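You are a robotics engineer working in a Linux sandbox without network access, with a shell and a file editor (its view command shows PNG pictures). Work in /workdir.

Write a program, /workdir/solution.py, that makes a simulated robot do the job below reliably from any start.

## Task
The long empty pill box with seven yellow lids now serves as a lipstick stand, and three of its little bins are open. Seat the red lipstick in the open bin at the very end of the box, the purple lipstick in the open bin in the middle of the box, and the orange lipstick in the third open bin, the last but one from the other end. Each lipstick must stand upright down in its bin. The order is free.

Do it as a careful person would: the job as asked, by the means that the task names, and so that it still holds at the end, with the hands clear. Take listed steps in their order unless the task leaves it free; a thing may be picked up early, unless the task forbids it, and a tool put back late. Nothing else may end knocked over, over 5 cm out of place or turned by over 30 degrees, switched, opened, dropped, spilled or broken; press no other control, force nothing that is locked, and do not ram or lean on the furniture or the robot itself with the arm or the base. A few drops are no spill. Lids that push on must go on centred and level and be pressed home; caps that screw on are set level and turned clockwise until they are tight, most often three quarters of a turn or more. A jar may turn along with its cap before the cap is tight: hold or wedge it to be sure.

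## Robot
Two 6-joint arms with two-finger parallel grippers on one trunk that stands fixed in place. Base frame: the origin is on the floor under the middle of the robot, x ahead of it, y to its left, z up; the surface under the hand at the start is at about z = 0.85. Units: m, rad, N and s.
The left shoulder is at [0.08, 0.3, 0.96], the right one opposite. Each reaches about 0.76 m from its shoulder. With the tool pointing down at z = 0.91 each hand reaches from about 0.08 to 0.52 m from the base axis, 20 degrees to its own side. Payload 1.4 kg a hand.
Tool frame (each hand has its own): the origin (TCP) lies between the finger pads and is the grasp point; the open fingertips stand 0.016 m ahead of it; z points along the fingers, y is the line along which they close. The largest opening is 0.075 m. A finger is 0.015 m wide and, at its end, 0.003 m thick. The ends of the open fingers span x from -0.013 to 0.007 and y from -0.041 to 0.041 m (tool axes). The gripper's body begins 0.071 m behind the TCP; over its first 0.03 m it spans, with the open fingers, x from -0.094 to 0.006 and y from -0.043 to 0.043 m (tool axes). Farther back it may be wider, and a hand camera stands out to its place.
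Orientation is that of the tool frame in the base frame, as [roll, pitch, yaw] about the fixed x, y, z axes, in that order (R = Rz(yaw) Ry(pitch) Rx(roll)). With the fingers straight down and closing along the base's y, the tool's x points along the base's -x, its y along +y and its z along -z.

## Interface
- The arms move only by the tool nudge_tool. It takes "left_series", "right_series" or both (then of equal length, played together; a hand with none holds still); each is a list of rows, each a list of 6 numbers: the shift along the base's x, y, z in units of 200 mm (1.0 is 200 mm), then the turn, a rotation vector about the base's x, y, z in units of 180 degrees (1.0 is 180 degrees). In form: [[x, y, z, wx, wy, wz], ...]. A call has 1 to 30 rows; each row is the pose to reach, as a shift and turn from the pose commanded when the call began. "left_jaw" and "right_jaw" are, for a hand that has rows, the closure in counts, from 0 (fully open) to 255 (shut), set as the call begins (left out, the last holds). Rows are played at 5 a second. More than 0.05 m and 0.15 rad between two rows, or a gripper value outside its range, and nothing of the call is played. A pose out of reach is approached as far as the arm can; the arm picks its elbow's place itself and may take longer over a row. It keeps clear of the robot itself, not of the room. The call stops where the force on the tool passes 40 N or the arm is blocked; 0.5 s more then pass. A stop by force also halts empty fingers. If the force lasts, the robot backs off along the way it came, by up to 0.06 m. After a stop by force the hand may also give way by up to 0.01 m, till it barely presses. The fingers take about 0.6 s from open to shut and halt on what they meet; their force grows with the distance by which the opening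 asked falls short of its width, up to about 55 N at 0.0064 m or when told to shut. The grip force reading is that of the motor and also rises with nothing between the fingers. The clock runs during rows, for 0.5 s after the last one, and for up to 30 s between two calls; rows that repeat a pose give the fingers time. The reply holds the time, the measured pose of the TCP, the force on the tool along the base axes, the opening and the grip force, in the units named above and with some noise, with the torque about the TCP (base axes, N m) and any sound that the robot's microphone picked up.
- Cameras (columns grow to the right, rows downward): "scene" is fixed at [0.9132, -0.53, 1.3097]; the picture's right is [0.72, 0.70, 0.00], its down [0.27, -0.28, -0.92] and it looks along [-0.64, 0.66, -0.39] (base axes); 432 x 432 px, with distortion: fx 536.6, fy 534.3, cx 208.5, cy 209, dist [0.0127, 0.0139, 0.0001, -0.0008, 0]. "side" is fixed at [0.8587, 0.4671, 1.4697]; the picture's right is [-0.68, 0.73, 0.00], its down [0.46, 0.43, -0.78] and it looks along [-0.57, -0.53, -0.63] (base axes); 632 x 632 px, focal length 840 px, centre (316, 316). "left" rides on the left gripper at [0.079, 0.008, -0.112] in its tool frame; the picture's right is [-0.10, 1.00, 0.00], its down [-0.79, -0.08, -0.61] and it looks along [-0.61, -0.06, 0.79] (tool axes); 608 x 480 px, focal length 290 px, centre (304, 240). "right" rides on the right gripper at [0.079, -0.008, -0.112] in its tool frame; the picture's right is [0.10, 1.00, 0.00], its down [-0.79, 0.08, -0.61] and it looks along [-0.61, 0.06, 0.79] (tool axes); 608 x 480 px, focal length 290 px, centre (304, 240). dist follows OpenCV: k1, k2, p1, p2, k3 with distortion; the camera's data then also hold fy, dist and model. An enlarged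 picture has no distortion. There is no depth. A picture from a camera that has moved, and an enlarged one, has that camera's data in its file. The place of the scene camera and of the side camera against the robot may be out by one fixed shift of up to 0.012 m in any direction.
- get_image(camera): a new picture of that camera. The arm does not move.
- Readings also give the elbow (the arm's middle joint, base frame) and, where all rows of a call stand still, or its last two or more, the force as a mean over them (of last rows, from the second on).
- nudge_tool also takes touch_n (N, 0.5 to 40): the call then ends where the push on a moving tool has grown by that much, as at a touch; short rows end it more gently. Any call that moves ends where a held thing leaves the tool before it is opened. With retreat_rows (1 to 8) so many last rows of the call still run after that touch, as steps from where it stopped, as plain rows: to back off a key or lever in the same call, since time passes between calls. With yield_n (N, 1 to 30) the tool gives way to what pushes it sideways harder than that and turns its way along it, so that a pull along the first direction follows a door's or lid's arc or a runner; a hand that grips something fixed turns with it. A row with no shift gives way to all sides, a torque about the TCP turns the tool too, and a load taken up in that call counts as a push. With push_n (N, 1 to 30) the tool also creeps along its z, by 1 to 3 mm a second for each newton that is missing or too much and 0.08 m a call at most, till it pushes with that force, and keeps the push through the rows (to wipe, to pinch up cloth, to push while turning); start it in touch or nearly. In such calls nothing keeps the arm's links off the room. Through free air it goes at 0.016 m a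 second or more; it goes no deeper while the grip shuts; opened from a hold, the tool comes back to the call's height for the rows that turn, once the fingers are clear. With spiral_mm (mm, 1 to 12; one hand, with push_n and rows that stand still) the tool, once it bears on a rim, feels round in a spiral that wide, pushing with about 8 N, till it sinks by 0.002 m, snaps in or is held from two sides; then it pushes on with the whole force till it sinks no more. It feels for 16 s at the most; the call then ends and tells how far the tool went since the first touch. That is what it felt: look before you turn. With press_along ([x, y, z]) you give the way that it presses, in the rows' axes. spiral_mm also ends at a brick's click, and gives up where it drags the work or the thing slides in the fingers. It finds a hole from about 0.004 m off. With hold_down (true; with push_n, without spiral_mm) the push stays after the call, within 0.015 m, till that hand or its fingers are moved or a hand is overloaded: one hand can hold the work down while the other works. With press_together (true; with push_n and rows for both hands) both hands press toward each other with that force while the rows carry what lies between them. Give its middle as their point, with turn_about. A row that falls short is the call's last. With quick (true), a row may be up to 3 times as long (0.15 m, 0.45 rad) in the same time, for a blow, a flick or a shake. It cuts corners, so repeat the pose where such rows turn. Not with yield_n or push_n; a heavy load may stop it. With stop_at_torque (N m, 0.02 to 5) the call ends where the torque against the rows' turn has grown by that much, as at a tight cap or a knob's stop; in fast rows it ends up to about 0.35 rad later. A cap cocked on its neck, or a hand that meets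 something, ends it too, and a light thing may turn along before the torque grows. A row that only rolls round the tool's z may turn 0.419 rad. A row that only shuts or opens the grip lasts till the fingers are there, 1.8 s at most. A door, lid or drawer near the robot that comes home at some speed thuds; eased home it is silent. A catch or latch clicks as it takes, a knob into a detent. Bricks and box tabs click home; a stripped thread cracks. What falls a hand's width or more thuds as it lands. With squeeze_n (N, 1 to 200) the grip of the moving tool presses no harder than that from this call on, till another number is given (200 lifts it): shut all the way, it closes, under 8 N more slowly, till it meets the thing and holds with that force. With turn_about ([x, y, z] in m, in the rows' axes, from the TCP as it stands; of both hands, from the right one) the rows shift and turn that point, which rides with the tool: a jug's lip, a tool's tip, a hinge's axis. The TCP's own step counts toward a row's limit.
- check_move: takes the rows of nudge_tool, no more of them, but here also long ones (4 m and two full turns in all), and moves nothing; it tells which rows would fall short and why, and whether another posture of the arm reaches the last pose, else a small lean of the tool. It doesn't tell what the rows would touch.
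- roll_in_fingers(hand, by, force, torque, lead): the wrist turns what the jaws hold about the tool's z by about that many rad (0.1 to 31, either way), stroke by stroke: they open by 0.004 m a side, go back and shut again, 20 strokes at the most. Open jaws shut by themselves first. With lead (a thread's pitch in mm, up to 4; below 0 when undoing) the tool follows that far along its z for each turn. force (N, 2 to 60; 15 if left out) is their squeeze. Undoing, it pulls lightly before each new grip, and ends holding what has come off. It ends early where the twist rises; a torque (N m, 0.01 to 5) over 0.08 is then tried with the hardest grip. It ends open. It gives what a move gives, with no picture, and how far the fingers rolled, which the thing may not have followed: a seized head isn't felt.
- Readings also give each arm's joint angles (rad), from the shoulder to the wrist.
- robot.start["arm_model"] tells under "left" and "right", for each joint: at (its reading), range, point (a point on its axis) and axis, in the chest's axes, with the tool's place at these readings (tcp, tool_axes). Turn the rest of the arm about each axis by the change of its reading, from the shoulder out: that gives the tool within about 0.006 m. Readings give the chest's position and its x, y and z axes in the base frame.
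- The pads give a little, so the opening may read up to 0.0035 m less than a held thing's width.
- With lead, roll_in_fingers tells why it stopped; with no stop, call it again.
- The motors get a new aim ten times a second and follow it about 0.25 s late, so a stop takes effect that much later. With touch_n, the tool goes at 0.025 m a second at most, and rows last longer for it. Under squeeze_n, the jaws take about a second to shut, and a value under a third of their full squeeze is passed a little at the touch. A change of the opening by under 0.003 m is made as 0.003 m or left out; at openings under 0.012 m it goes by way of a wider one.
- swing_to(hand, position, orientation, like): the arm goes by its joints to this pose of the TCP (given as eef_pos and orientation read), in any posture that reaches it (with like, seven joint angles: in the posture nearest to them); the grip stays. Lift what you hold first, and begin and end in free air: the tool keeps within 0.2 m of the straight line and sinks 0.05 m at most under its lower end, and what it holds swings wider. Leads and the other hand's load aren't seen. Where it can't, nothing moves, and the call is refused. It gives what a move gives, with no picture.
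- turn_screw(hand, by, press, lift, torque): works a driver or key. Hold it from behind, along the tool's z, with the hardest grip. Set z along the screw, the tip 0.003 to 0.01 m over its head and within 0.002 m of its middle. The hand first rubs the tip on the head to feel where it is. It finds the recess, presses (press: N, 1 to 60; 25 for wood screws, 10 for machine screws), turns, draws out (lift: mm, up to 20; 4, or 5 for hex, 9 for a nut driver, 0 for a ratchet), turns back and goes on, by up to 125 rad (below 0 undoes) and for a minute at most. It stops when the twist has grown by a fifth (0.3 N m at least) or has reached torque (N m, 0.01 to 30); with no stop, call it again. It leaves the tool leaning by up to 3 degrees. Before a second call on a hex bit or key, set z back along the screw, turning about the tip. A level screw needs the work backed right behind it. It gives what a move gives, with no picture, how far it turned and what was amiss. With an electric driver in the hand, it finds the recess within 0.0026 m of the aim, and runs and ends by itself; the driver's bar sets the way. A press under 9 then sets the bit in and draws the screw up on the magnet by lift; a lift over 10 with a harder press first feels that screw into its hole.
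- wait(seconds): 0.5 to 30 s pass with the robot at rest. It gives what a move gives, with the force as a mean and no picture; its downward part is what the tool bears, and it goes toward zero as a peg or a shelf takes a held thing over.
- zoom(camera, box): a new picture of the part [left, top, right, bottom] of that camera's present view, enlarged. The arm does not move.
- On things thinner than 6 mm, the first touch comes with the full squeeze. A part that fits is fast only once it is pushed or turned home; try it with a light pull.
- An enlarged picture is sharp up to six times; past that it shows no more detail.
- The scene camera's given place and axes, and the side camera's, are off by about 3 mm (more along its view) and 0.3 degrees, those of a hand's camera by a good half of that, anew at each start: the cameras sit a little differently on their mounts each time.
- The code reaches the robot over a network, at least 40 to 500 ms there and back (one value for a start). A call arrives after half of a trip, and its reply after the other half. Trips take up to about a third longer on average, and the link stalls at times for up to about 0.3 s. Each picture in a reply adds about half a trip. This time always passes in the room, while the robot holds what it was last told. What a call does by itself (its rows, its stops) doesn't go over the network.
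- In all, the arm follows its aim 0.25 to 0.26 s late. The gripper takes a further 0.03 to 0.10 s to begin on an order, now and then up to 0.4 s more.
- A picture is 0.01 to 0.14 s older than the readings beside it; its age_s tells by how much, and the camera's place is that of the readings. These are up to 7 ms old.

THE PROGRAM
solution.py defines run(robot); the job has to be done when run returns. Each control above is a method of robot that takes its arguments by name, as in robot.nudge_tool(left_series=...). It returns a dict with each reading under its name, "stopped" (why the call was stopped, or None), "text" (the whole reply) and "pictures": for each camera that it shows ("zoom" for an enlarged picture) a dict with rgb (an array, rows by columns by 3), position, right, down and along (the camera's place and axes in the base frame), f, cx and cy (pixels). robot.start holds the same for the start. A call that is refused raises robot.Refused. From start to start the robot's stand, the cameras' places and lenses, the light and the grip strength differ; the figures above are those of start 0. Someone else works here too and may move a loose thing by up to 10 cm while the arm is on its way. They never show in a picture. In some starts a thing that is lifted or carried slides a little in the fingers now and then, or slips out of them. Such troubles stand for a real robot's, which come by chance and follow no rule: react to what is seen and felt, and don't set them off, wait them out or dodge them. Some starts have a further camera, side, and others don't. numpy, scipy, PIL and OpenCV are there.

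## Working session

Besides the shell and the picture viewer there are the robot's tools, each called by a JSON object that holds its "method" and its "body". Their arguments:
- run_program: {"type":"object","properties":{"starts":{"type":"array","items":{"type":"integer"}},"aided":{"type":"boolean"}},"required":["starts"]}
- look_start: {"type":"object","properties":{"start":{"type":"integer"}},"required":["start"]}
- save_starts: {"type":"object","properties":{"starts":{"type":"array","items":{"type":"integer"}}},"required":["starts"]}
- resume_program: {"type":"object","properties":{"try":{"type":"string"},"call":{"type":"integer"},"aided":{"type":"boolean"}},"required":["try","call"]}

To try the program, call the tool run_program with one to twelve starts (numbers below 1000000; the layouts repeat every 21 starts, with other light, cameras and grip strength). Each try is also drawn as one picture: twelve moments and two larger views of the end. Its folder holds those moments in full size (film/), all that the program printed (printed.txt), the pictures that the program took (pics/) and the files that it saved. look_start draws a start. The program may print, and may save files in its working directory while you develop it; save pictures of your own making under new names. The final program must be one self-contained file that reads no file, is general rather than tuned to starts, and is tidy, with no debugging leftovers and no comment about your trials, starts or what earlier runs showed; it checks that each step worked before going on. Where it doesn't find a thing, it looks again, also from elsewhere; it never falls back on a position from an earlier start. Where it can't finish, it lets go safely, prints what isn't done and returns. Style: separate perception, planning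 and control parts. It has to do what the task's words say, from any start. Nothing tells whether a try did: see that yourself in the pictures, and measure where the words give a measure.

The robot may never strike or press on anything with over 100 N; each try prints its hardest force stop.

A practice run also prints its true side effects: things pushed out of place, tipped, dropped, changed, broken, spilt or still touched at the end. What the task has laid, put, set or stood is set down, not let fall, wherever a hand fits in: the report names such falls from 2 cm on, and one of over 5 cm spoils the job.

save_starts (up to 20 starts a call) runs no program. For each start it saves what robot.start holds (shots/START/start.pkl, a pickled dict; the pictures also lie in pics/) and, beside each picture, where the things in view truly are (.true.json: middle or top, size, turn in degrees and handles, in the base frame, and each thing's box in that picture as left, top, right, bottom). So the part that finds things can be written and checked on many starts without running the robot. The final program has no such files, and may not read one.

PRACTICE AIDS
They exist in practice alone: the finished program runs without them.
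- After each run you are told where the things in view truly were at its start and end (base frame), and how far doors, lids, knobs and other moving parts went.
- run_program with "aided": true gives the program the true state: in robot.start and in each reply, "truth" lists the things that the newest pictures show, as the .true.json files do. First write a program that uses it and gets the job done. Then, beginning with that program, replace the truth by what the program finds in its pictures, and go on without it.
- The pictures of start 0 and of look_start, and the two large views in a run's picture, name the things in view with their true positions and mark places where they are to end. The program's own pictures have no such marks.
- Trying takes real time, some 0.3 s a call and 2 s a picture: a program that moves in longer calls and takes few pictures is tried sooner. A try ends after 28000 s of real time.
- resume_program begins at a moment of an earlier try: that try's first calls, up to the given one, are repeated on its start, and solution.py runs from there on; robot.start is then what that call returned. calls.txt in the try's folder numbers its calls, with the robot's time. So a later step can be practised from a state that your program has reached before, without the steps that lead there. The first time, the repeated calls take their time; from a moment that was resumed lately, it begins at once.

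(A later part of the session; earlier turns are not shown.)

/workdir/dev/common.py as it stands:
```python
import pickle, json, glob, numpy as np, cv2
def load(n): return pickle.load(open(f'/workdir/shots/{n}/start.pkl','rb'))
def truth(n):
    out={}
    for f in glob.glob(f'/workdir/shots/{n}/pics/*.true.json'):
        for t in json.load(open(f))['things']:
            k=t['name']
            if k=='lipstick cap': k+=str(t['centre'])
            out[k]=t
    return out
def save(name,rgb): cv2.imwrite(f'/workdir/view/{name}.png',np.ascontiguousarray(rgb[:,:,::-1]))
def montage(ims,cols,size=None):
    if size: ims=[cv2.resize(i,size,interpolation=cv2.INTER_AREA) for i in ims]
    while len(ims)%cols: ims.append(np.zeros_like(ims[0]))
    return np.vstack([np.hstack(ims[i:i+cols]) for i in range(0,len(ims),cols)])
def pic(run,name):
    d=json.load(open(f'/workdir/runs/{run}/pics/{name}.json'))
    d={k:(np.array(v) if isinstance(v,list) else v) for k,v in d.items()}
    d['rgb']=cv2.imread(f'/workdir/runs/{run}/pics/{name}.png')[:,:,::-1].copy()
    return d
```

View /workdir/view/m.png

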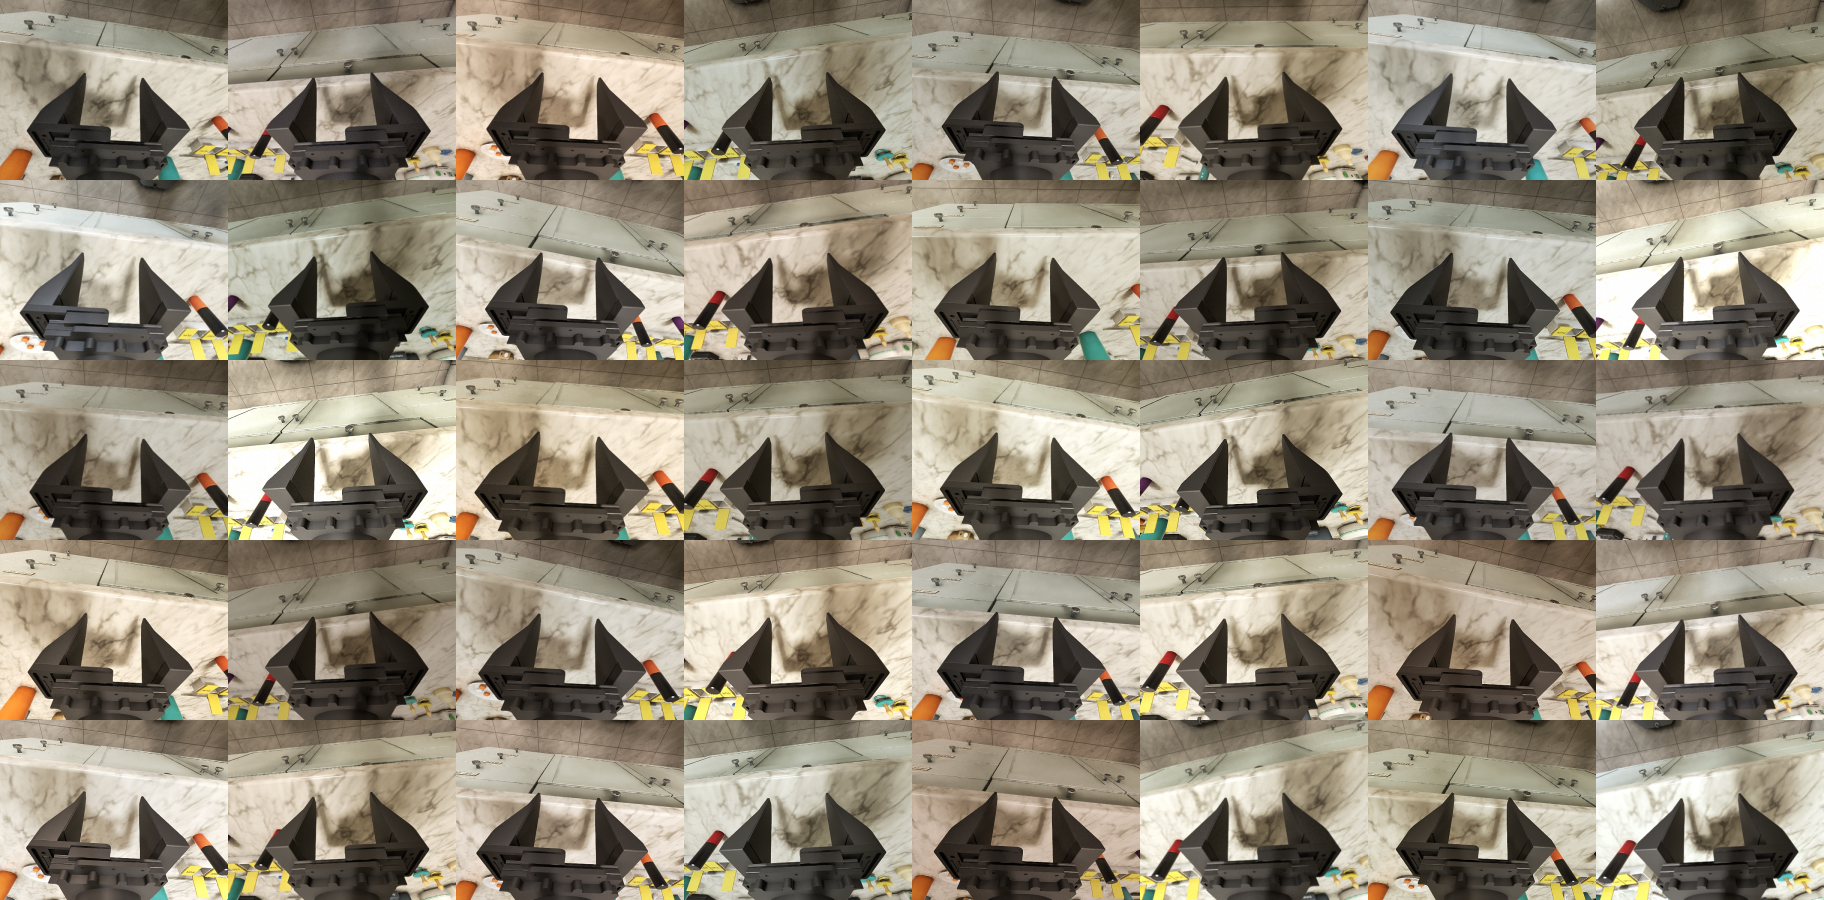

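```bash
cd /workdir; df -h . | tail -1; cat > solution.py <<'E'
import numpy as np, pickle, cv2
from scipy.spatial.transform import Rotation as Rot
LOG=[]
def tool(th,az):
    th,az=np.radians([th,az])
    z=np.array([np.sin(th)*np.cos(az),np.sin(th)*np.sin(az),-np.cos(th)]);y=np.array([-np.sin(az),np.cos(az),0])
    return np.column_stack([np.cross(y,z),y,z])
class Arm:
    def __init__(s,robot,side):
        s.r=robot;s.side=side;s.read(robot.start);s.cp=s.p.copy();s.cR=s.R.copy()
    def read(s,o):
        s.o=o;s.p=np.array(o[s.side+'_eef_pos']);s.R=Rot.from_euler('xyz',o[s.side+'_orientation']).as_matrix()
    def step(s,dp,dr,v=.025,hold=1,**kw):
        n=int(max(1,np.ceil(max(np.linalg.norm(dp)/v,np.linalg.norm(dr)/.1))))
        rows=[list(map(float,np.r_[dp/.2,dr/np.pi]*min(1,(i+1)/n))) for i in range(n+hold)]
        o=s.r.nudge_tool(**{s.side+'_series':rows},**kw);s.read(o)
        s.cp=s.cp+dp;s.cR=Rot.from_rotvec(dr).as_matrix()@s.cR
        LOG.append(dict(kind='move',side=s.side,cp=s.cp,cR=s.cR,p=s.p,R=s.R,o=o,kw=kw))
        if o['stopped']: print(o['stopped'])
        return o
    def go(s,p,R,n=2,**kw):
        for i in range(n):
            s.step(np.array(p)-s.p,Rot.from_matrix(R@s.R.T).as_rotvec(),**kw)
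    def look(s,label,cam=None,box=None):
        cam=cam or s.side
        o=s.r.zoom(camera=cam,box=box) if box else s.r.get_image(camera=cam)
        pic=dict(list(o['pictures'].values())[0]);pic['rgb']=cv2.imencode('.png',pic['rgb'])[1]
        LOG.append(dict(kind='pic',label=label,side=s.side,cam=cam,p=s.p,R=s.R,pic=pic,truth=o['truth'],o=s.o,text=o['text'],box=box))
        return o['truth']
def run(robot):
    T={t['name']:t for t in robot.start['truth']}
    LOG.append(dict(kind='start',o={k:v for k,v in robot.start.items() if k!='pictures'}))
    arms={k:Arm(robot,k) for k in ('left','right')}
    try:
      for a in arms.values(): a.go(a.p+[0,0,.12],a.R,1)
      for col,day,side in (('red','monday','left'),('purple','thursday','left'),('orange','saturday','right')):
        a=arms[side];sg=1 if side=='left' else -1
        L=np.array(T[col+' lipstick']['centre']);L[2]=.897
        R=tool(54,-15*sg)
        a.go(L-R[:,2]*.12+[0,0,.04],R,2)
        tr=a.look(col+' far')
        for t in tr:
            if t['name']==col+' lipstick':
                if np.linalg.norm(L[:2]-t['centre'][:2])>.003: print('moved',col,t)
                L[:2]=t['centre'][:2]
        a.go(L-R[:,2]*.05,R,2)
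        tr=a.look(col+' near')
        for t in tr:
            if t['name']==col+' lipstick':
                if np.linalg.norm(L[:2]-t['centre'][:2])>.003: print('moved2',col,t)
                L[:2]=t['centre'][:2]
        a.go(L,R,2,v=.012)
        a.look(col+' around')
        a.step(np.zeros(3),np.zeros(3),hold=6,**{side+'_jaw':255},squeeze_n=15)
        a.go(L+[0,0,.055],R,1,v=.012)
        a.look(col+' lifted')
        B=np.array(T[day+' cell of the morning pill box']['top'])
        a.go(B+[0,0,.047+.05],R,1)
        for h in (.035,.025,.012,.0):
            tr=a.look(col+' hover')
            if h==.025: a.look(col+' hoverzoom',box=[204,70,404,310-20]); a.look(col+' hoverscene','scene')
            t={t['name']:t for t in tr}
            if col+' lipstick' not in t: print('lost',col);break
            c=np.array(t[col+' lipstick']['centre'])
            caps=[np.array(x['centre']) for x in tr if x['name']=='lipstick cap'];cap=min(caps,key=lambda k:np.linalg.norm(k-c))
            if day+' cell of the morning pill box' in t: B=np.array(t[day+' cell of the morning pill box']['top'])
            foot=c-[0,0,.032]
            a.go(a.p+B+[0,0,h]-foot,R,2 if h>.02 else 1,v=.008)
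        a.look(col+' seated')
        a.step(np.zeros(3),np.zeros(3),hold=4,**{side+'_jaw':90})
        a.look(col+' opened')
        a.go(a.p-R[:,2]*.04+[0,0,.035],R,1,v=.012)
        a.look(col+' left')
        a.go([.42,.25*sg,1.02],R,1,**{side+'_jaw':0})
      a.look('end','scene');a.look('end','side')
    finally:
        pickle.dump(LOG,open('log.pkl','wb'))
E
```

```text
/dev/vda        252G  1.6G   80G   2% /
```

{"method": "run_program", "body": {"starts": [15,25,9,2,8,35], "aided": true}}

```text
start 15: the program ran to its end; ended at 138 s after 97 calls; force stops 0; side effects: none; picture: runs/005_start15/film.png
truly, at the start (base frame, m): red lipstick middle [0.53, 0.12, 0.882], turned -90.0 degrees; monday cell of the morning pill box top [0.63, 0.095, 0.853], turned -90.0 degrees; purple lipstick middle [0.53, 0.0, 0.882], turned -90.0 degrees; thursday cell of the morning pill box top [0.63, 0.0, 0.853], turned -90.0 degrees; orange lipstick middle [0.53, -0.12, 0.882], turned -90.0 degrees; saturday cell of the morning pill box top [0.63, -0.063, 0.853], turned -90.0 degrees; lipstick cap middle [0.53, 0.12, 0.899], turned -90.0 degrees; lipstick cap middle [0.53, -0.12, 0.899], turned -90.0 degrees; oils drawer middle [0.621, 0.314, 0.716], slid to 0.0 (shut 0.0, open 0.312); sunday lid of the morning pill box middle [0.627, -0.095, 0.872], turned to -0.0 degrees (shut 0.0, open 115.0); cuticle pusher middle [0.705, 0.298, 0.854], turned -86.0 degrees; battery drawer middle [0.621, -0.164, 0.716], slid to 0.0 (shut 0.0, open 0.312); lipstick cap middle [0.53, 0.0, 0.899], turned -90.0 degrees; tuesday lid of the morning pill box middle [0.627, 0.064, 0.872], turned to -0.0 degrees (shut 0.0, open 115.0); rechargeable battery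 middle [0.722, -0.259, 0.857], turned 80.0 degrees; monday lid of the evening pill box middle [0.516, -0.605, 0.872], turned to -0.0 degrees (shut 0.0, open 115.0)
truly, at the end (base frame, m): red lipstick middle [0.632, 0.098, 0.885], turned -83.0 degrees; monday cell of the morning pill box top [0.63, 0.095, 0.853], turned -90.0 degrees; purple lipstick middle [0.635, 0.001, 0.885], turned -84.0 degrees; thursday cell of the morning pill box top [0.63, 0.0, 0.853], turned -90.0 degrees; orange lipstick middle [0.63, -0.063, 0.885], turned -96.0 degrees; saturday cell of the morning pill box top [0.63, -0.063, 0.853], turned -90.0 degrees; lipstick cap middle [0.632, 0.098, 0.902], turned -83.0 degrees; sunday lid of the morning pill box middle [0.627, -0.095, 0.872], turned to -0.0 degrees (shut 0.0, open 115.0); lipstick cap middle [0.63, -0.063, 0.902], turned -96.0 degrees; monday lid of the morning pill box middle [0.661, 0.095, 0.892], turned to 115.0 degrees (shut 0.0, open 115.0); tuesday lid of the morning pill box middle [0.627, 0.064, 0.872], turned to -0.0 degrees (shut 0.0, open 115.0); saturday lid of the morning pill box middle [0.661, -0.063, 0.892], turned to 115.0 degrees (shut 0.0, open 115.0); cuticle pusher middle [0.705, 0.298, 0.854], turned -86.0 degrees; wednesday lid of the morning pill box middle [0.627, 0.032, 0.872], turned to -0.0 degrees (shut 0.0, open 115.0); friday lid of the morning pill box middle [0.627, -0.032, 0.872], turned to -0.0 degrees (shut 0.0, open 115.0); lipstick cap middle [0.635, 0.001, 0.902], turned -84.0 degrees
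truly, parts that move: oils drawer slides from 0 (shut) to 312 (open) mm: 0 at the start, 0 to 0 on the way, 0 at the end; sunday lid of the morning pill box turns from 0 (shut) to 115 (open) degrees: -0 at the start, -0 to -0 on the way, -0 at the end; battery drawer slides from 0 (shut) to 312 (open) mm: 0 at the start, 0 to 0 on the way, 0 at the end; tuesday lid of the morning pill box turns from 0 (shut) to 115 (open) degrees: -0 at the start, -0 to -0 on the way, -0 at the end; monday lid of the evening pill box turns from 0 (shut) to 115 (open) degrees: -0 at the start, -0 to -0 on the way, -0 at the end; monday lid of the morning pill box turns from 0 (shut) to 115 (open) degrees: 115 at the start, 115 to 115 on the way, 115 at the end; wednesday lid of the morning pill box turns from 0 (shut) to 115 (open) degrees: -0 at the start, -0 to -0 on the way, -0 at the end; thursday lid of the morning pill box turns from 0 (shut) to 115 (open) degrees: 115 at the start, 115 to 115 on the way, 115 at the end

start 25: the program ran to its end; ended at 139 s after 97 calls; force stops 0; side effects: none; picture: runs/005_start25/film.png
truly, at the start (base frame, m): red lipstick middle [0.53, 0.12, 0.882], turned -90.0 degrees; monday cell of the morning pill box top [0.63, 0.095, 0.853], turned -90.0 degrees; purple lipstick middle [0.53, 0.0, 0.882], turned -90.0 degrees; thursday cell of the morning pill box top [0.63, 0.0, 0.853], turned -90.0 degrees; orange lipstick middle [0.53, -0.12, 0.882], turned -90.0 degrees; saturday cell of the morning pill box top [0.63, -0.063, 0.853], turned -90.0 degrees; lipstick cap middle [0.53, -0.12, 0.899], turned -90.0 degrees; lipstick cap middle [0.53, 0.12, 0.899], turned -90.0 degrees; oils drawer middle [0.621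, 0.314, 0.716], slid to 0.0 (shut 0.0, open 0.312); sunday lid of the morning pill box middle [0.627, -0.095, 0.872], turned to -0.0 degrees (shut 0.0, open 115.0); cuticle pusher middle [0.705, 0.298, 0.854], turned -86.0 degrees; battery drawer middle [0.621, -0.164, 0.716], slid to 0.0 (shut 0.0, open 0.312); rechargeable battery middle [0.722, -0.259, 0.857], turned 80.0 degrees; lipstick cap middle [0.53, 0.0, 0.899], turned -90.0 degrees; tuesday lid of the morning pill box middle [0.627, 0.064, 0.872], turned to -0.0 degrees (shut 0.0, open 115.0); monday lid of the evening pill box middle [0.516, -0.605, 0.872], turned to -0.0 degrees (shut 0.0, open 115.0)
truly, at the end (base frame, m): red lipstick middle [0.631, 0.102, 0.885], turned -89.0 degrees; monday cell of the morning pill box top [0.629, 0.103, 0.853], turned -90.0 degrees; purple lipstick middle [0.63, 0.006, 0.885], turned -87.0 degrees; thursday cell of the morning pill box top [0.63, 0.008, 0.853], turned -90.0 degrees; orange lipstick middle [0.63, -0.055, 0.885], turned -93.0 degrees; saturday cell of the morning pill box top [0.63, -0.055, 0.853], turned -90.0 degrees; lipstick cap middle [0.631, 0.102, 0.902], turned -89.0 degrees; sunday lid of the morning pill box middle [0.626, -0.087, 0.872], turned to -0.0 degrees (shut 0.0, open 115.0); lipstick cap middle [0.63, -0.055, 0.902], turned -93.0 degrees; monday lid of the morning pill box middle [0.66, 0.104, 0.892], turned to 115.0 degrees (shut 0.0, open 115.0); tuesday lid of the morning pill box middle [0.626, 0.072, 0.872], turned to -0.0 degrees (shut 0.0, open 115.0); saturday lid of the morning pill box middle [0.661, -0.055, 0.892], turned to 115.0 degrees (shut 0.0, open 115.0); wednesday lid of the morning pill box middle [0.626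, 0.04, 0.872], turned to -0.0 degrees (shut 0.0, open 115.0); friday lid of the morning pill box middle [0.626, -0.023, 0.872], turned to -0.0 degrees (shut 0.0, open 115.0); cuticle pusher middle [0.705, 0.298, 0.854], turned -86.0 degrees; rechargeable battery middle [0.722, -0.259, 0.857], turned 80.0 degrees
truly, parts that move: oils drawer slides from 0 (shut) to 312 (open) mm: 0 at the start, 0 to 0 on the way, 0 at the end; sunday lid of the morning pill box turns from 0 (shut) to 115 (open) degrees: -0 at the start, -0 to -0 on the way, -0 at the end; battery drawer slides from 0 (shut) to 312 (open) mm: 0 at the start, 0 to 0 on the way, 0 at the end; tuesday lid of the morning pill box turns from 0 (shut) to 115 (open) degrees: -0 at the start, -0 to -0 on the way, -0 at the end; monday lid of the evening pill box turns from 0 (shut) to 115 (open) degrees: -0 at the start, -0 to -0 on the way, -0 at the end; friday lid of the morning pill box turns from 0 (shut) to 115 (open) degrees: -0 at the start, -0 to -0 on the way, -0 at the end; monday lid of the morning pill box turns from 0 (shut) to 115 (open) degrees: 115 at the start, 115 to 115 on the way, 115 at the end; wednesday lid of the morning pill box turns from 0 (shut) to 115 (open) degrees: -0 at the start, -0 to -0 on the way, -0 at the end

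start 9: the program ran to its end; ended at 104 s after 97 calls; force stops 0; side effects: none; picture: runs/005_start9/film.png
truly, at the start (base frame, m): red lipstick middle [0.48, 0.17, 0.882], turned -90.0 degrees; monday cell of the morning pill box top [0.58, 0.145, 0.853], turned -90.0 degrees; purple lipstick middle [0.48, 0.05, 0.882], turned -90.0 degrees; thursday cell of the morning pill box top [0.58, 0.05, 0.853], turned -90.0 degrees; orange lipstick middle [0.48, -0.07, 0.882], turned -90.0 degrees; saturday cell of the morning pill box top [0.58, -0.013, 0.853], turned -90.0 degrees; lipstick cap middle [0.48, 0.17, 0.899], turned -90.0 degrees; lipstick cap middle [0.48, -0.07, 0.899], turned -90.0 degrees; oils drawer middle [0.571, 0.364, 0.716], slid to 0.0 (shut 0.0, open 0.312); tuesday lid of the morning pill box middle [0.577, 0.114, 0.872], turned to -0.0 degrees (shut 0.0, open 115.0); lipstick cap middle [0.48, 0.05, 0.899], turned -90.0 degrees; monday lid of the morning pill box middle [0.611, 0.145, 0.892], turned to 115.0 degrees (shut 0.0, open 115.0); cuticle pusher middle [0.655, 0.348, 0.854], turned -86.0 degrees; monday lid of the evening pill box middle [0.466, -0.555, 0.872], turned to -0.0 degrees (shut 0.0, open 115.0); wednesday lid of the morning pill box middle [0.577, 0.082, 0.872], turned to -0.0 degrees (shut 0.0, open 115.0); calcium tablet middle [0.658, -0.417, 0.857], turned -90.0 degrees
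truly, at the end (base frame, m): red lipstick middle [0.581, 0.146, 0.885], turned -89.0 degrees; monday cell of the morning pill box top [0.58, 0.145, 0.853], turned -90.0 degrees; purple lipstick middle [0.581, 0.05, 0.885], turned -88.0 degrees; thursday cell of the morning pill box top [0.58, 0.05, 0.853], turned -90.0 degrees; orange lipstick middle [0.581, -0.017, 0.885], turned -93.0 degrees; saturday cell of the morning pill box top [0.58, -0.013, 0.853], turned -90.0 degrees; lipstick cap middle [0.581, 0.146, 0.902], turned -89.0 degrees; monday lid of the morning pill box middle [0.611, 0.145, 0.892], turned to 115.0 degrees (shut 0.0, open 115.0); tuesday lid of the morning pill box middle [0.577, 0.114, 0.872], turned to -0.0 degrees (shut 0.0, open 115.0); wednesday lid of the morning pill box middle [0.577, 0.082, 0.872], turned to -0.0 degrees (shut 0.0, open 115.0); lipstick cap middle [0.581, 0.05, 0.902], turned -88.0 degrees; sunday lid of the morning pill box middle [0.577, -0.045, 0.872], turned to -0.0 degrees (shut 0.0, open 115.0); cuticle pusher middle [0.655, 0.348, 0.854], turned -86.0 degrees; rechargeable battery middle [0.672, -0.209, 0.857], turned 80.0 degrees; morning pill box middle [0.58, 0.05, 0.86], turned -90.0 degrees; thursday lid of the morning pill box middle [0.611, 0.05, 0.892], turned to 115.0 degrees (shut 0.0, open 115.0)
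truly, parts that move: oils drawer slides from 0 (shut) to 312 (open) mm: 0 at the start, 0 to 0 on the way, 0 at the end; tuesday lid of the morning pill box turns from 0 (shut) to 115 (open) degrees: -0 at the start, -0 to -0 on the way, -0 at the end; monday lid of the morning pill box turns from 0 (shut) to 115 (open) degrees: 115 at the start, 115 to 115 on the way, 115 at the end; monday lid of the evening pill box turns from 0 (shut) to 115 (open) degrees: -0 at the start, -0 to -0 on the way, -0 at the end; wednesday lid of the morning pill box turns from 0 (shut) to 115 (open) degrees: -0 at the start, -0 to -0 on the way, -0 at the end; tuesday lid of the evening pill box turns from 0 (shut) to 115 (open) degrees: -0 at the start, -0 to -0 on the way, -0 at the end; battery drawer slides from 0 (shut) to 312 (open) mm: 0 at the start, 0 to 0 on the way, 0 at the end; thursday lid of the morning pill box turns from 0 (shut) to 115 (open) degrees: 115 at the start, 115 to 115 on the way, 115 at the end

start 2: the program ran to its end; ended at 104 s after 97 calls; force stops 0; side effects: none; picture: runs/005_start2/film.png
truly, at the start (base frame, m): red lipstick middle [0.48, 0.12, 0.882], turned -90.0 degrees; monday cell of the morning pill box top [0.58, 0.095, 0.853], turned -90.0 degrees; purple lipstick middle [0.48, 0.0, 0.882], turned -90.0 degrees; thursday cell of the morning pill box top [0.58, 0.0, 0.853], turned -90.0 degrees; orange lipstick middle [0.48, -0.12, 0.882], turned -90.0 degrees; saturday cell of the morning pill box top [0.58, -0.063, 0.853], turned -90.0 degrees; lipstick cap middle [0.48, 0.12, 0.899], turned -90.0 degrees; lipstick cap middle [0.48, -0.12, 0.899], turned -90.0 degrees; oils drawer middle [0.571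, 0.314, 0.716], slid to 0.0 (shut 0.0, open 0.312); cuticle pusher middle [0.655, 0.298, 0.854], turned -86.0 degrees; sunday lid of the morning pill box middle [0.577, -0.095, 0.872], turned to -0.0 degrees (shut 0.0, open 115.0); rechargeable battery middle [0.672, -0.259, 0.857], turned 80.0 degrees; battery drawer middle [0.571, -0.164, 0.716], slid to 0.0 (shut 0.0, open 0.312); rechargeable battery middle [0.688, -0.291, 0.857], turned -70.0 degrees; rechargeable battery middle [0.672, -0.199, 0.857], turned -82.0 degrees; monday lid of the morning pill box middle [0.611, 0.095, 0.892], turned to 115.0 degrees (shut 0.0, open 115.0)
truly, at the end (base frame, m): red lipstick middle [0.58, 0.094, 0.885], turned -86.0 degrees; monday cell of the morning pill box top [0.58, 0.095, 0.853], turned -90.0 degrees; purple lipstick middle [0.581, 0.0, 0.885], turned -88.0 degrees; thursday cell of the morning pill box top [0.58, 0.0, 0.853], turned -90.0 degrees; orange lipstick middle [0.579, -0.061, 0.885], turned -91.0 degrees; saturday cell of the morning pill box top [0.58, -0.063, 0.853], turned -90.0 degrees; lipstick cap middle [0.58, 0.094, 0.902], turned -86.0 degrees; sunday lid of the morning pill box middle [0.577, -0.095, 0.872], turned to -0.0 degrees (shut 0.0, open 115.0); lipstick cap middle [0.579, -0.061, 0.902], turned -91.0 degrees; monday lid of the morning pill box middle [0.611, 0.095, 0.892], turned to 115.0 degrees (shut 0.0, open 115.0); tuesday lid of the morning pill box middle [0.577, 0.063, 0.872], turned to -0.0 degrees (shut 0.0, open 115.0); saturday lid of the morning pill box middle [0.611, -0.063, 0.892], turned to 115.0 degrees (shut 0.0, open 115.0); cuticle pusher middle [0.655, 0.298, 0.854], turned -86.0 degrees; rechargeable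 battery middle [0.672, -0.259, 0.857], turned 80.0 degrees; friday lid of the morning pill box middle [0.577, -0.032, 0.872], turned to -0.0 degrees (shut 0.0, open 115.0); rechargeable battery middle [0.672, -0.199, 0.857], turned -82.0 degrees
truly, parts that move: oils drawer slides from 0 (shut) to 312 (open) mm: 0 at the start, 0 to 0 on the way, 0 at the end; sunday lid of the morning pill box turns from 0 (shut) to 115 (open) degrees: -0 at the start, -0 to -0 on the way, -0 at the end; battery drawer slides from 0 (shut) to 312 (open) mm: 0 at the start, 0 to 0 on the way, 0 at the end; monday lid of the morning pill box turns from 0 (shut) to 115 (open) degrees: 115 at the start, 115 to 115 on the way, 115 at the end; tuesday lid of the morning pill box turns from 0 (shut) to 115 (open) degrees: -0 at the start, -0 to -0 on the way, -0 at the end; wednesday lid of the morning pill box turns from 0 (shut) to 115 (open) degrees: -0 at the start, -0 to -0 on the way, -0 at the end; thursday lid of the morning pill box turns from 0 (shut) to 115 (open) degrees: 115 at the start, 115 to 115 on the way, 115 at the end; friday lid of the morning pill box turns from 0 (shut) to 115 (open) degrees: -0 at the start, -0 to -0 on the way, -0 at the end

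start 8: the program ran to its end; ended at 149 s after 97 calls; force stops 0; side effects: lipstick leans, it doesn't stand upright; picture: runs/005_start8/film.png
truly, at the start (base frame, m): red lipstick middle [0.48, 0.12, 0.882], turned -90.0 degrees; monday cell of the morning pill box top [0.58, 0.095, 0.853], turned -90.0 degrees; purple lipstick middle [0.48, 0.0, 0.882], turned -90.0 degrees; thursday cell of the morning pill box top [0.58, 0.0, 0.853], turned -90.0 degrees; orange lipstick middle [0.48, -0.12, 0.882], turned -90.0 degrees; saturday cell of the morning pill box top [0.58, -0.063, 0.853], turned -90.0 degrees; lipstick cap middle [0.48, 0.12, 0.899], turned -90.0 degrees; lipstick cap middle [0.48, -0.12, 0.899], turned -90.0 degrees; oils drawer middle [0.571, 0.314, 0.716], slid to 0.0 (shut 0.0, open 0.312); cuticle pusher middle [0.655, 0.298, 0.854], turned -86.0 degrees; sunday lid of the morning pill box middle [0.577, -0.095, 0.872], turned to -0.0 degrees (shut 0.0, open 115.0); battery drawer middle [0.571, -0.164, 0.716], slid to 0.0 (shut 0.0, open 0.312); monday lid of the morning pill box middle [0.611, 0.095, 0.892], turned to 115.0 degrees (shut 0.0, open 115.0); tuesday lid of the morning pill box middle [0.577, 0.064, 0.872], turned to -0.0 degrees (shut 0.0, open 115.0); lipstick cap middle [0.48, 0.0, 0.899], turned -90.0 degrees; calcium tablet middle [0.658, -0.467, 0.857], turned -90.0 degrees
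truly, at the end (base frame, m): red lipstick middle [0.613, 0.121, 0.882], turned -70.0 degrees; monday cell of the morning pill box top [0.601, 0.111, 0.853], turned -94.0 degrees; purple lipstick middle [0.595, 0.019, 0.885], turned -82.0 degrees; thursday cell of the morning pill box top [0.595, 0.016, 0.853], turned -94.0 degrees; orange lipstick middle [0.589, -0.048, 0.885], turned -90.0 degrees; saturday cell of the morning pill box top [0.591, -0.047, 0.853], turned -94.0 degrees; sunday lid of the morning pill box middle [0.585, -0.078, 0.872], turned to -0.0 degrees (shut 0.0, open 115.0); lipstick cap middle [0.622, 0.13, 0.893], turned -70.0 degrees; lipstick cap middle [0.589, -0.048, 0.902], turned -90.0 degrees; rechargeable battery middle [0.672, -0.259, 0.857], turned 80.0 degrees; monday lid of the morning pill box middle [0.632, 0.109, 0.892], turned to 115.0 degrees (shut 0.0, open 115.0); rechargeable battery middle [0.672, -0.199, 0.857], turned -82.0 degrees; tuesday lid of the morning pill box middle [0.595, 0.08, 0.872], turned to -0.0 degrees (shut 0.0, open 115.0); saturday lid of the morning pill box middle [0.621, -0.049, 0.892], turned to 115.0 degrees (shut 0.0, open 115.0); cuticle pusher middle [0.655, 0.298, 0.854], turned -86.0 degrees; rechargeable battery middle [0.688, -0.229, 0.857], turned -102.0 degrees
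truly, parts that move: oils drawer slides from 0 (shut) to 312 (open) mm: 0 at the start, 0 to 0 on the way, 0 at the end; sunday lid of the morning pill box turns from 0 (shut) to 115 (open) degrees: -0 at the start, -0 to -0 on the way, -0 at the end; battery drawer slides from 0 (shut) to 312 (open) mm: 0 at the start, 0 to 0 on the way, 0 at the end; monday lid of the morning pill box turns from 0 (shut) to 115 (open) degrees: 115 at the start, 115 to 115 on the way, 115 at the end; tuesday lid of the morning pill box turns from 0 (shut) to 115 (open) degrees: -0 at the start, -0 to -0 on the way, -0 at the end; monday lid of the evening pill box turns from 0 (shut) to 115 (open) degrees: -0 at the start, -0 to -0 on the way, -0 at the end; saturday lid of the morning pill box turns from 0 (shut) to 115 (open) degrees: 115 at the start, 115 to 115 on the way, 115 at the end; wednesday lid of the morning pill box turns from 0 (shut) to 115 (open) degrees: -0 at the start, -0 to -0 on the way, -0 at the end

start 35: the program ran to its end; ended at 113 s after 97 calls; force stops 0; side effects: none; picture: runs/005_start35/film.png
truly, at the start (base frame, m): red lipstick middle [0.48, 0.12, 0.882], turned -90.0 degrees; monday cell of the morning pill box top [0.58, 0.095, 0.853], turned -90.0 degrees; purple lipstick middle [0.48, 0.0, 0.882], turned -90.0 degrees; thursday cell of the morning pill box top [0.58, 0.0, 0.853], turned -90.0 degrees; orange lipstick middle [0.48, -0.12, 0.882], turned -90.0 degrees; saturday cell of the morning pill box top [0.58, -0.063, 0.853], turned -90.0 degrees; lipstick cap middle [0.48, 0.12, 0.899], turned -90.0 degrees; lipstick cap middle [0.48, -0.12, 0.899], turned -90.0 degrees; oils drawer middle [0.571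, 0.314, 0.716], slid to 0.0 (shut 0.0, open 0.312); cuticle pusher middle [0.655, 0.298, 0.854], turned -86.0 degrees; sunday lid of the morning pill box middle [0.577, -0.095, 0.872], turned to -0.0 degrees (shut 0.0, open 115.0); battery drawer middle [0.571, -0.164, 0.716], slid to 0.0 (shut 0.0, open 0.312); rechargeable battery middle [0.672, -0.259, 0.857], turned 80.0 degrees; rechargeable battery middle [0.688, -0.291, 0.857], turned -70.0 degrees; monday lid of the morning pill box middle [0.611, 0.095, 0.892], turned to 115.0 degrees (shut 0.0, open 115.0); rechargeable battery middle [0.672, -0.199, 0.857], turned -82.0 degrees
truly, at the end (base frame, m): red lipstick middle [0.582, 0.096, 0.885], turned -87.0 degrees; monday cell of the morning pill box top [0.58, 0.095, 0.853], turned -90.0 degrees; purple lipstick middle [0.58, 0.0, 0.885], turned -88.0 degrees; thursday cell of the morning pill box top [0.58, 0.0, 0.853], turned -90.0 degrees; orange lipstick middle [0.447, -0.142, 0.86], turned -72.0 degrees; saturday cell of the morning pill box top [0.58, -0.063, 0.853], turned -90.0 degrees; lipstick cap middle [0.43, -0.146, 0.86], turned -72.0 degrees; lipstick cap middle [0.582, 0.096, 0.902], turned -87.0 degrees; sunday lid of the morning pill box middle [0.577, -0.095, 0.872], turned to -0.0 degrees (shut 0.0, open 115.0); monday lid of the morning pill box middle [0.611, 0.095, 0.892], turned to 115.0 degrees (shut 0.0, open 115.0); tuesday lid of the morning pill box middle [0.577, 0.063, 0.872], turned to -0.0 degrees (shut 0.0, open 115.0); saturday lid of the morning pill box middle [0.611, -0.063, 0.892], turned to 115.0 degrees (shut 0.0, open 115.0); cuticle pusher middle [0.655, 0.298, 0.854], turned -86.0 degrees; rechargeable battery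 middle [0.672, -0.259, 0.857], turned 80.0 degrees; rechargeable battery middle [0.672, -0.199, 0.857], turned -82.0 degrees; friday lid of the morning pill box middle [0.577, -0.032, 0.872], turned to -0.0 degrees (shut 0.0, open 115.0)
truly, parts that move: oils drawer slides from 0 (shut) to 312 (open) mm: 0 at the start, 0 to 0 on the way, 0 at the end; sunday lid of the morning pill box turns from 0 (shut) to 115 (open) degrees: -0 at the start, -0 to -0 on the way, -0 at the end; battery drawer slides from 0 (shut) to 312 (open) mm: 0 at the start, 0 to 0 on the way, 0 at the end; monday lid of the morning pill box turns from 0 (shut) to 115 (open) degrees: 115 at the start, 115 to 115 on the way, 115 at the end; tuesday lid of the morning pill box turns from 0 (shut) to 115 (open) degrees: -0 at the start, -0 to -0 on the way, -0 at the end; wednesday lid of the morning pill box turns from 0 (shut) to 115 (open) degrees: -0 at the start, -0 to -0 on the way, -0 at the end; thursday lid of the morning pill box turns from 0 (shut) to 115 (open) degrees: 115 at the start, 115 to 115 on the way, 115 at the end; friday lid of the morning pill box turns from 0 (shut) to 115 (open) degrees: -0 at the start, -0 to -0 on the way, -0 at the end
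stopped in row 6 (right hand): the held thing left the tool; the commanded pose is now the measured one
```

```bash
cd /workdir/dev; ls ../runs/005_start8; cat >> common.py <<'E'
np.set_printoptions(suppress=True,linewidth=170,precision=4)
def log(run):
    L=pickle.load(open(f'/workdir/runs/{run}/log.pkl','rb'))
    for e in L:
        if e.get('kind')=='pic': e['pic']['rgb']=cv2.imdecode(e['pic']['rgb'],cv2.IMREAD_UNCHANGED)
    return L
E
python3 -c "
from common import *
for r,cols in (('005_start8',('red','purple')),('005_start25',('red','purple','orange'))):
  print(r)
  for e in log(r):
    if e['kind']=='pic' and e['cam'] in('left','right') and not e['box']:
        col=e['label'].split()[0]
        if col not in cols or e['label'].split()[1] in ('far','near','left'): continue
        t={t['name']:t for t in e['truth']}
        l=t.get(col+' lipstick',{})
        print(e['label'],e['p'],l.get('centre'),l.get('tilt'),t.get('thursday cell of the morning pill box',{}).get('top'),e['o'][e['side']+'_opening'],e['o'][e['side']+'_force'])
"
```

```text
calls.txt
film
film.png
log.pkl
pics
printed.txt
solution.py
005_start8
red around [0.4808 0.1193 0.8968] [0.48, 0.12, 0.882] 0 [0.58, 0.0, 0.853] 0.0751 [-2.3, 1.2, 0.4]
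red lifted [0.4794 0.1202 0.9418] [0.476, 0.116, 0.925] 1 [0.58, 0.0, 0.853] 0.0194 [-0.1, 0.9, -2.6]
red hover [0.5787 0.0933 0.9609] [0.575, 0.087, 0.944] 1 [0.58, 0.0, 0.853] 0.0194 [-1.9, 0.5, -1.3]
red hover [0.585  0.1016 0.9373] [0.581, 0.095, 0.92] 1 [0.58, 0.0, 0.853] 0.0194 [0.6, -1.3, 1.1]
red hover [0.5832 0.1017 0.9269] [0.58, 0.097, 0.91] 1 [0.58, 0.0, 0.853] 0.0194 [1.3, 1.0, 1.4]
red hover [0.5841 0.1007 0.913 ] [0.58, 0.097, 0.896] 1 [0.58, 0.0, 0.853] 0.0194 [0.0, -0.2, 2.0]
red seated [0.5845 0.0986 0.9022] [0.581, 0.095, 0.885] 1 [0.58, 0.0, 0.853] 0.0194 [0.2, 0.9, 1.6]
red opened [0.5856 0.0983 0.9029] [0.581, 0.095, 0.885] 0 [0.58, 0.0, 0.853] 0.0484 [0.3, -0.6, 1.8]
purple around [ 0.4802 -0.0002  0.8946] [0.48, 0.0, 0.882] 0 [0.58, 0.0, 0.853] 0.0751 [-2.7, 2.0, -0.2]
purple lifted [0.4806 0.0002 0.9418] [0.477, -0.007, 0.929] 1 [0.58, 0.0, 0.853] 0.0194 [0.5, 1.2, -2.6]
purple hover [ 0.5799 -0.0014  0.9634] [0.576, -0.009, 0.951] 3 [0.58, 0.0, 0.853] 0.0194 [-6.3, 3.6, -1.0]
purple hover [0.5844 0.0084 0.9301] [0.581, 0.001, 0.917] 1 [0.58, 0.0, 0.853] 0.0194 [1.8, -1.9, 1.6]
purple hover [0.5838 0.0077 0.9249] [0.581, 0.002, 0.912] 1 [0.58, 0.0, 0.853] 0.0194 [0.8, -0.4, 2.0]
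purple hover [0.5841 0.0063 0.909 ] [0.582, 0.001, 0.896] 1 [0.58, 0.0, 0.853] 0.0194 [0.4, -0.5, 1.9]
purple seated [0.5824 0.0052 0.8982] [0.58, 0.0, 0.885] 1 [0.58, 0.0, 0.853] 0.0194 [1.0, 0.0, 1.4]
purple opened [0.5823 0.005  0.8979] [0.581, 0.0, 0.885] 0 [0.58, 0.0, 0.853] 0.0484 [-1.6, 1.5, 1.9]
005_start25
red around [0.5308 0.1201 0.898 ] [0.53, 0.12, 0.882] 0 [0.63, 0.0, 0.853] 0.0749 [-4.2, 1.4, 0.5]
red lifted [0.5283 0.1207 0.9394] [0.525, 0.123, 0.922] 2 [0.63, 0.0, 0.853] 0.0197 [-0.2, -1.0, -2.9]
red hover [0.6311 0.0941 0.9648] [0.628, 0.094, 0.947] 1 [0.63, 0.0, 0.853] 0.0197 [-5.8, 2.0, -0.4]
red hover [0.6329 0.0951 0.9369] [0.63, 0.097, 0.919] 1 [0.63, 0.0, 0.853] 0.0197 [1.9, -0.9, 2.4]
red hover [0.6323 0.0939 0.9256] [0.63, 0.097, 0.907] 2 [0.63, 0.0, 0.853] 0.0197 [0.3, -0.1, 2.1]
red hover [0.6339 0.0928 0.9163] [0.632, 0.096, 0.898] 1 [0.63, 0.0, 0.853] 0.0197 [-1.2, 0.4, 1.7]
red seated [0.6327 0.0925 0.9056] [0.631, 0.096, 0.888] 1 [0.63, 0.0, 0.853] 0.0197 [0.1, 0.3, 1.9]
red opened [0.6338 0.0919 0.9064] [0.631, 0.097, 0.885] 0 [0.63, 0.0, 0.853] 0.0487 [0.5, 0.1, 1.2]
purple around [ 0.5325 -0.002   0.8982] [0.53, 0.0, 0.882] 0 [0.63, 0.0, 0.853] 0.0749 [1.4, -1.3, 0.6]
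purple lifted [0.5263 0.0031 0.9342] [0.523, 0.006, 0.918] 3 [0.63, 0.0, 0.853] 0.0194 [-1.6, -0.7, -2.6]
purple hover [ 0.6329 -0.0011  0.9679] [0.63, 0.0, 0.951] 2 [0.63, 0.0, 0.853] 0.0194 [-10.2, 5.5, -2.4]
purple hover [ 0.6327 -0.0008  0.9377] [0.629, 0.001, 0.921] 2 [0.63, 0.0, 0.853] 0.0194 [-3.0, 1.7, 0.8]
purple hover [ 0.6339 -0.0018  0.9278] [0.631, 0.0, 0.911] 2 [0.63, 0.0, 0.853] 0.0194 [-1.3, -0.8, 0.4]
purple hover [ 0.6331 -0.002   0.91  ] [0.63, 0.0, 0.893] 2 [0.63, 0.0, 0.853] 0.0194 [-0.4, -0.6, 0.1]
purple seated [ 0.633  -0.002   0.9034] [0.63, 0.0, 0.887] 2 [0.63, 0.0, 0.853] 0.0194 [-0.6, 0.2, 1.8]
purple opened [ 0.634  -0.0022  0.9039] [0.63, 0.001, 0.885] 0 [0.63, 0.0, 0.853] 0.0485 [0.7, -1.2, 2.1]
orange around [ 0.5302 -0.1199  0.8981] [0.53, -0.12, 0.882] 0 [0.63, 0.0, 0.853] 0.0749 [-4.4, -0.7, 0.5]
orange lifted [ 0.5284 -0.1203  0.939 ] [0.527, -0.126, 0.921] 2 [0.63, 0.0, 0.853] 0.0197 [0.4, 0.5, -3.0]
orange hover [ 0.6329 -0.0647  0.9656] [0.633, -0.073, 0.947] 1 [0.63, 0.0, 0.853] 0.0197 [-9.4, -6.0, -1.6]
orange hover [ 0.63   -0.0543  0.9386] [0.63, -0.063, 0.92] 1 [0.63, 0.0, 0.853] 0.0197 [0.1, 0.0, 2.5]
orange hover [ 0.6297 -0.0541  0.9282] [0.63, -0.063, 0.909] 1 [0.63, 0.0, 0.853] 0.0197 [-1.7, -0.3, 2.1]
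orange hover [ 0.6305 -0.0542  0.9169] [0.63, -0.062, 0.898] 0 [0.63, 0.0, 0.853] 0.0197 [-0.5, -0.8, 1.4]
orange seated [ 0.6305 -0.0549  0.9038] [0.63, -0.062, 0.885] 0 [0.63, 0.0, 0.853] 0.0197 [0.8, 1.3, 3.0]
orange opened [ 0.6315 -0.055   0.905 ] [0.63, -0.055, 0.885] 0 [0.63, 0.008, 0.853] 0.0487 [-2.5, -0.8, 1.4]
```

```bash
cd /workdir/dev; python3 -c "
from common import *
ims=[]
for r in ('005_start25','005_start8'):
  for e in log(r):
    if e['kind']=='pic' and e['cam'] in('left','right') and not e['box']:
        if e['label'] in('orange seated','orange opened','orange left') or (r=='005_start8' and e['label'].startswith(('orange','purple left'))):
            t={t['name']:t for t in e['truth']}
            print(r,e['label'],e['p'],[(t.get(c+' lipstick',{}).get('centre'),t.get(c+' lipstick',{}).get('tilt')) for c in ('red','purple','orange')],t.get('thursday cell of the morning pill box',{}).get('top'))
        if e['label'] in('orange seated','orange opened','orange left'): ims.append(e['pic']['rgb'][::-1,::-1])
save('a',montage(ims,3))
"
```

```text
005_start25 orange seated [ 0.6305 -0.0549  0.9038] [([0.631, 0.097, 0.885], 0), ([0.63, 0.001, 0.885], 0), ([0.63, -0.062, 0.885], 0)] [0.63, 0.0, 0.853]
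005_start25 orange opened [ 0.6315 -0.055   0.905 ] [([0.631, 0.102, 0.885], 0), ([0.63, 0.006, 0.885], 0), ([0.63, -0.055, 0.885], 0)] [0.63, 0.008, 0.853]
005_start25 orange left [ 0.6028 -0.0647  0.9473] [([0.631, 0.102, 0.885], 0), ([0.63, 0.006, 0.885], 0), ([0.63, -0.055, 0.885], 0)] [0.63, 0.008, 0.853]
005_start8 purple left [0.5536 0.0124 0.9446] [([0.581, 0.095, 0.885], 0), ([0.581, 0.0, 0.885], 0), ([0.48, -0.12, 0.882], 0)] [0.58, 0.0, 0.853]
005_start8 orange far [ 0.3864 -0.1447  1.0088] [([0.581, 0.095, 0.885], 0), ([0.581, 0.0, 0.885], 0), ([0.48, -0.12, 0.882], 0)] [0.58, 0.0, 0.853]
005_start8 orange near [ 0.4409 -0.1305  0.9245] [([0.581, 0.095, 0.885], 0), ([0.581, 0.0, 0.885], 0), ([0.48, -0.12, 0.882], 0)] [0.58, 0.0, 0.853]
005_start8 orange around [ 0.4803 -0.1196  0.8981] [([0.581, 0.095, 0.885], 0), ([0.581, 0.0, 0.885], 0), ([0.48, -0.12, 0.882], 0)] [0.58, 0.0, 0.853]
005_start8 orange lifted [ 0.4798 -0.1212  0.9406] [([0.581, 0.095, 0.885], 0), ([0.581, 0.0, 0.885], 0), ([0.48, -0.132, 0.923], 1)] [0.58, 0.0, 0.853]
005_start8 orange hover [ 0.5804 -0.0638  0.9624] [([0.581, 0.095, 0.885], 0), ([0.581, 0.0, 0.885], 0), ([0.583, -0.078, 0.944], 1)] [0.58, 0.0, 0.853]
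005_start8 orange hover [ 0.5803 -0.0471  0.9413] [([0.581, 0.095, 0.885], 0), ([0.581, 0.0, 0.885], 0), ([0.583, -0.062, 0.923], 0)] [0.58, 0.0, 0.853]
005_start8 orange hover [ 0.5771 -0.0471  0.9287] [([0.581, 0.095, 0.885], 0), ([0.581, 0.0, 0.885], 0), ([0.58, -0.062, 0.911], 0)] [0.58, 0.0, 0.853]
005_start8 orange hover [ 0.5767 -0.0482  0.9148] [([0.581, 0.095, 0.885], 0), ([0.581, 0.0, 0.885], 0), ([0.579, -0.063, 0.897], 0)] [0.58, 0.0, 0.853]
005_start8 orange seated [ 0.5783 -0.0475  0.9069] [([0.581, 0.095, 0.885], 0), ([0.581, 0.0, 0.885], 0), ([0.581, -0.062, 0.889], 0)] [0.58, 0.001, 0.853]
005_start8 orange opened [ 0.5826 -0.0465  0.9107] [([0.613, 0.121, 0.882], 49), ([0.595, 0.019, 0.885], 0), ([0.589, -0.048, 0.885], 0)] [0.595, 0.016, 0.853]
005_start8 orange left [ 0.5479 -0.0576  0.9482] [([0.613, 0.121, 0.882], 49), ([0.595, 0.019, 0.885], 0), ([0.589, -0.048, 0.885], 0)] [0.595, 0.016, 0.853]
```

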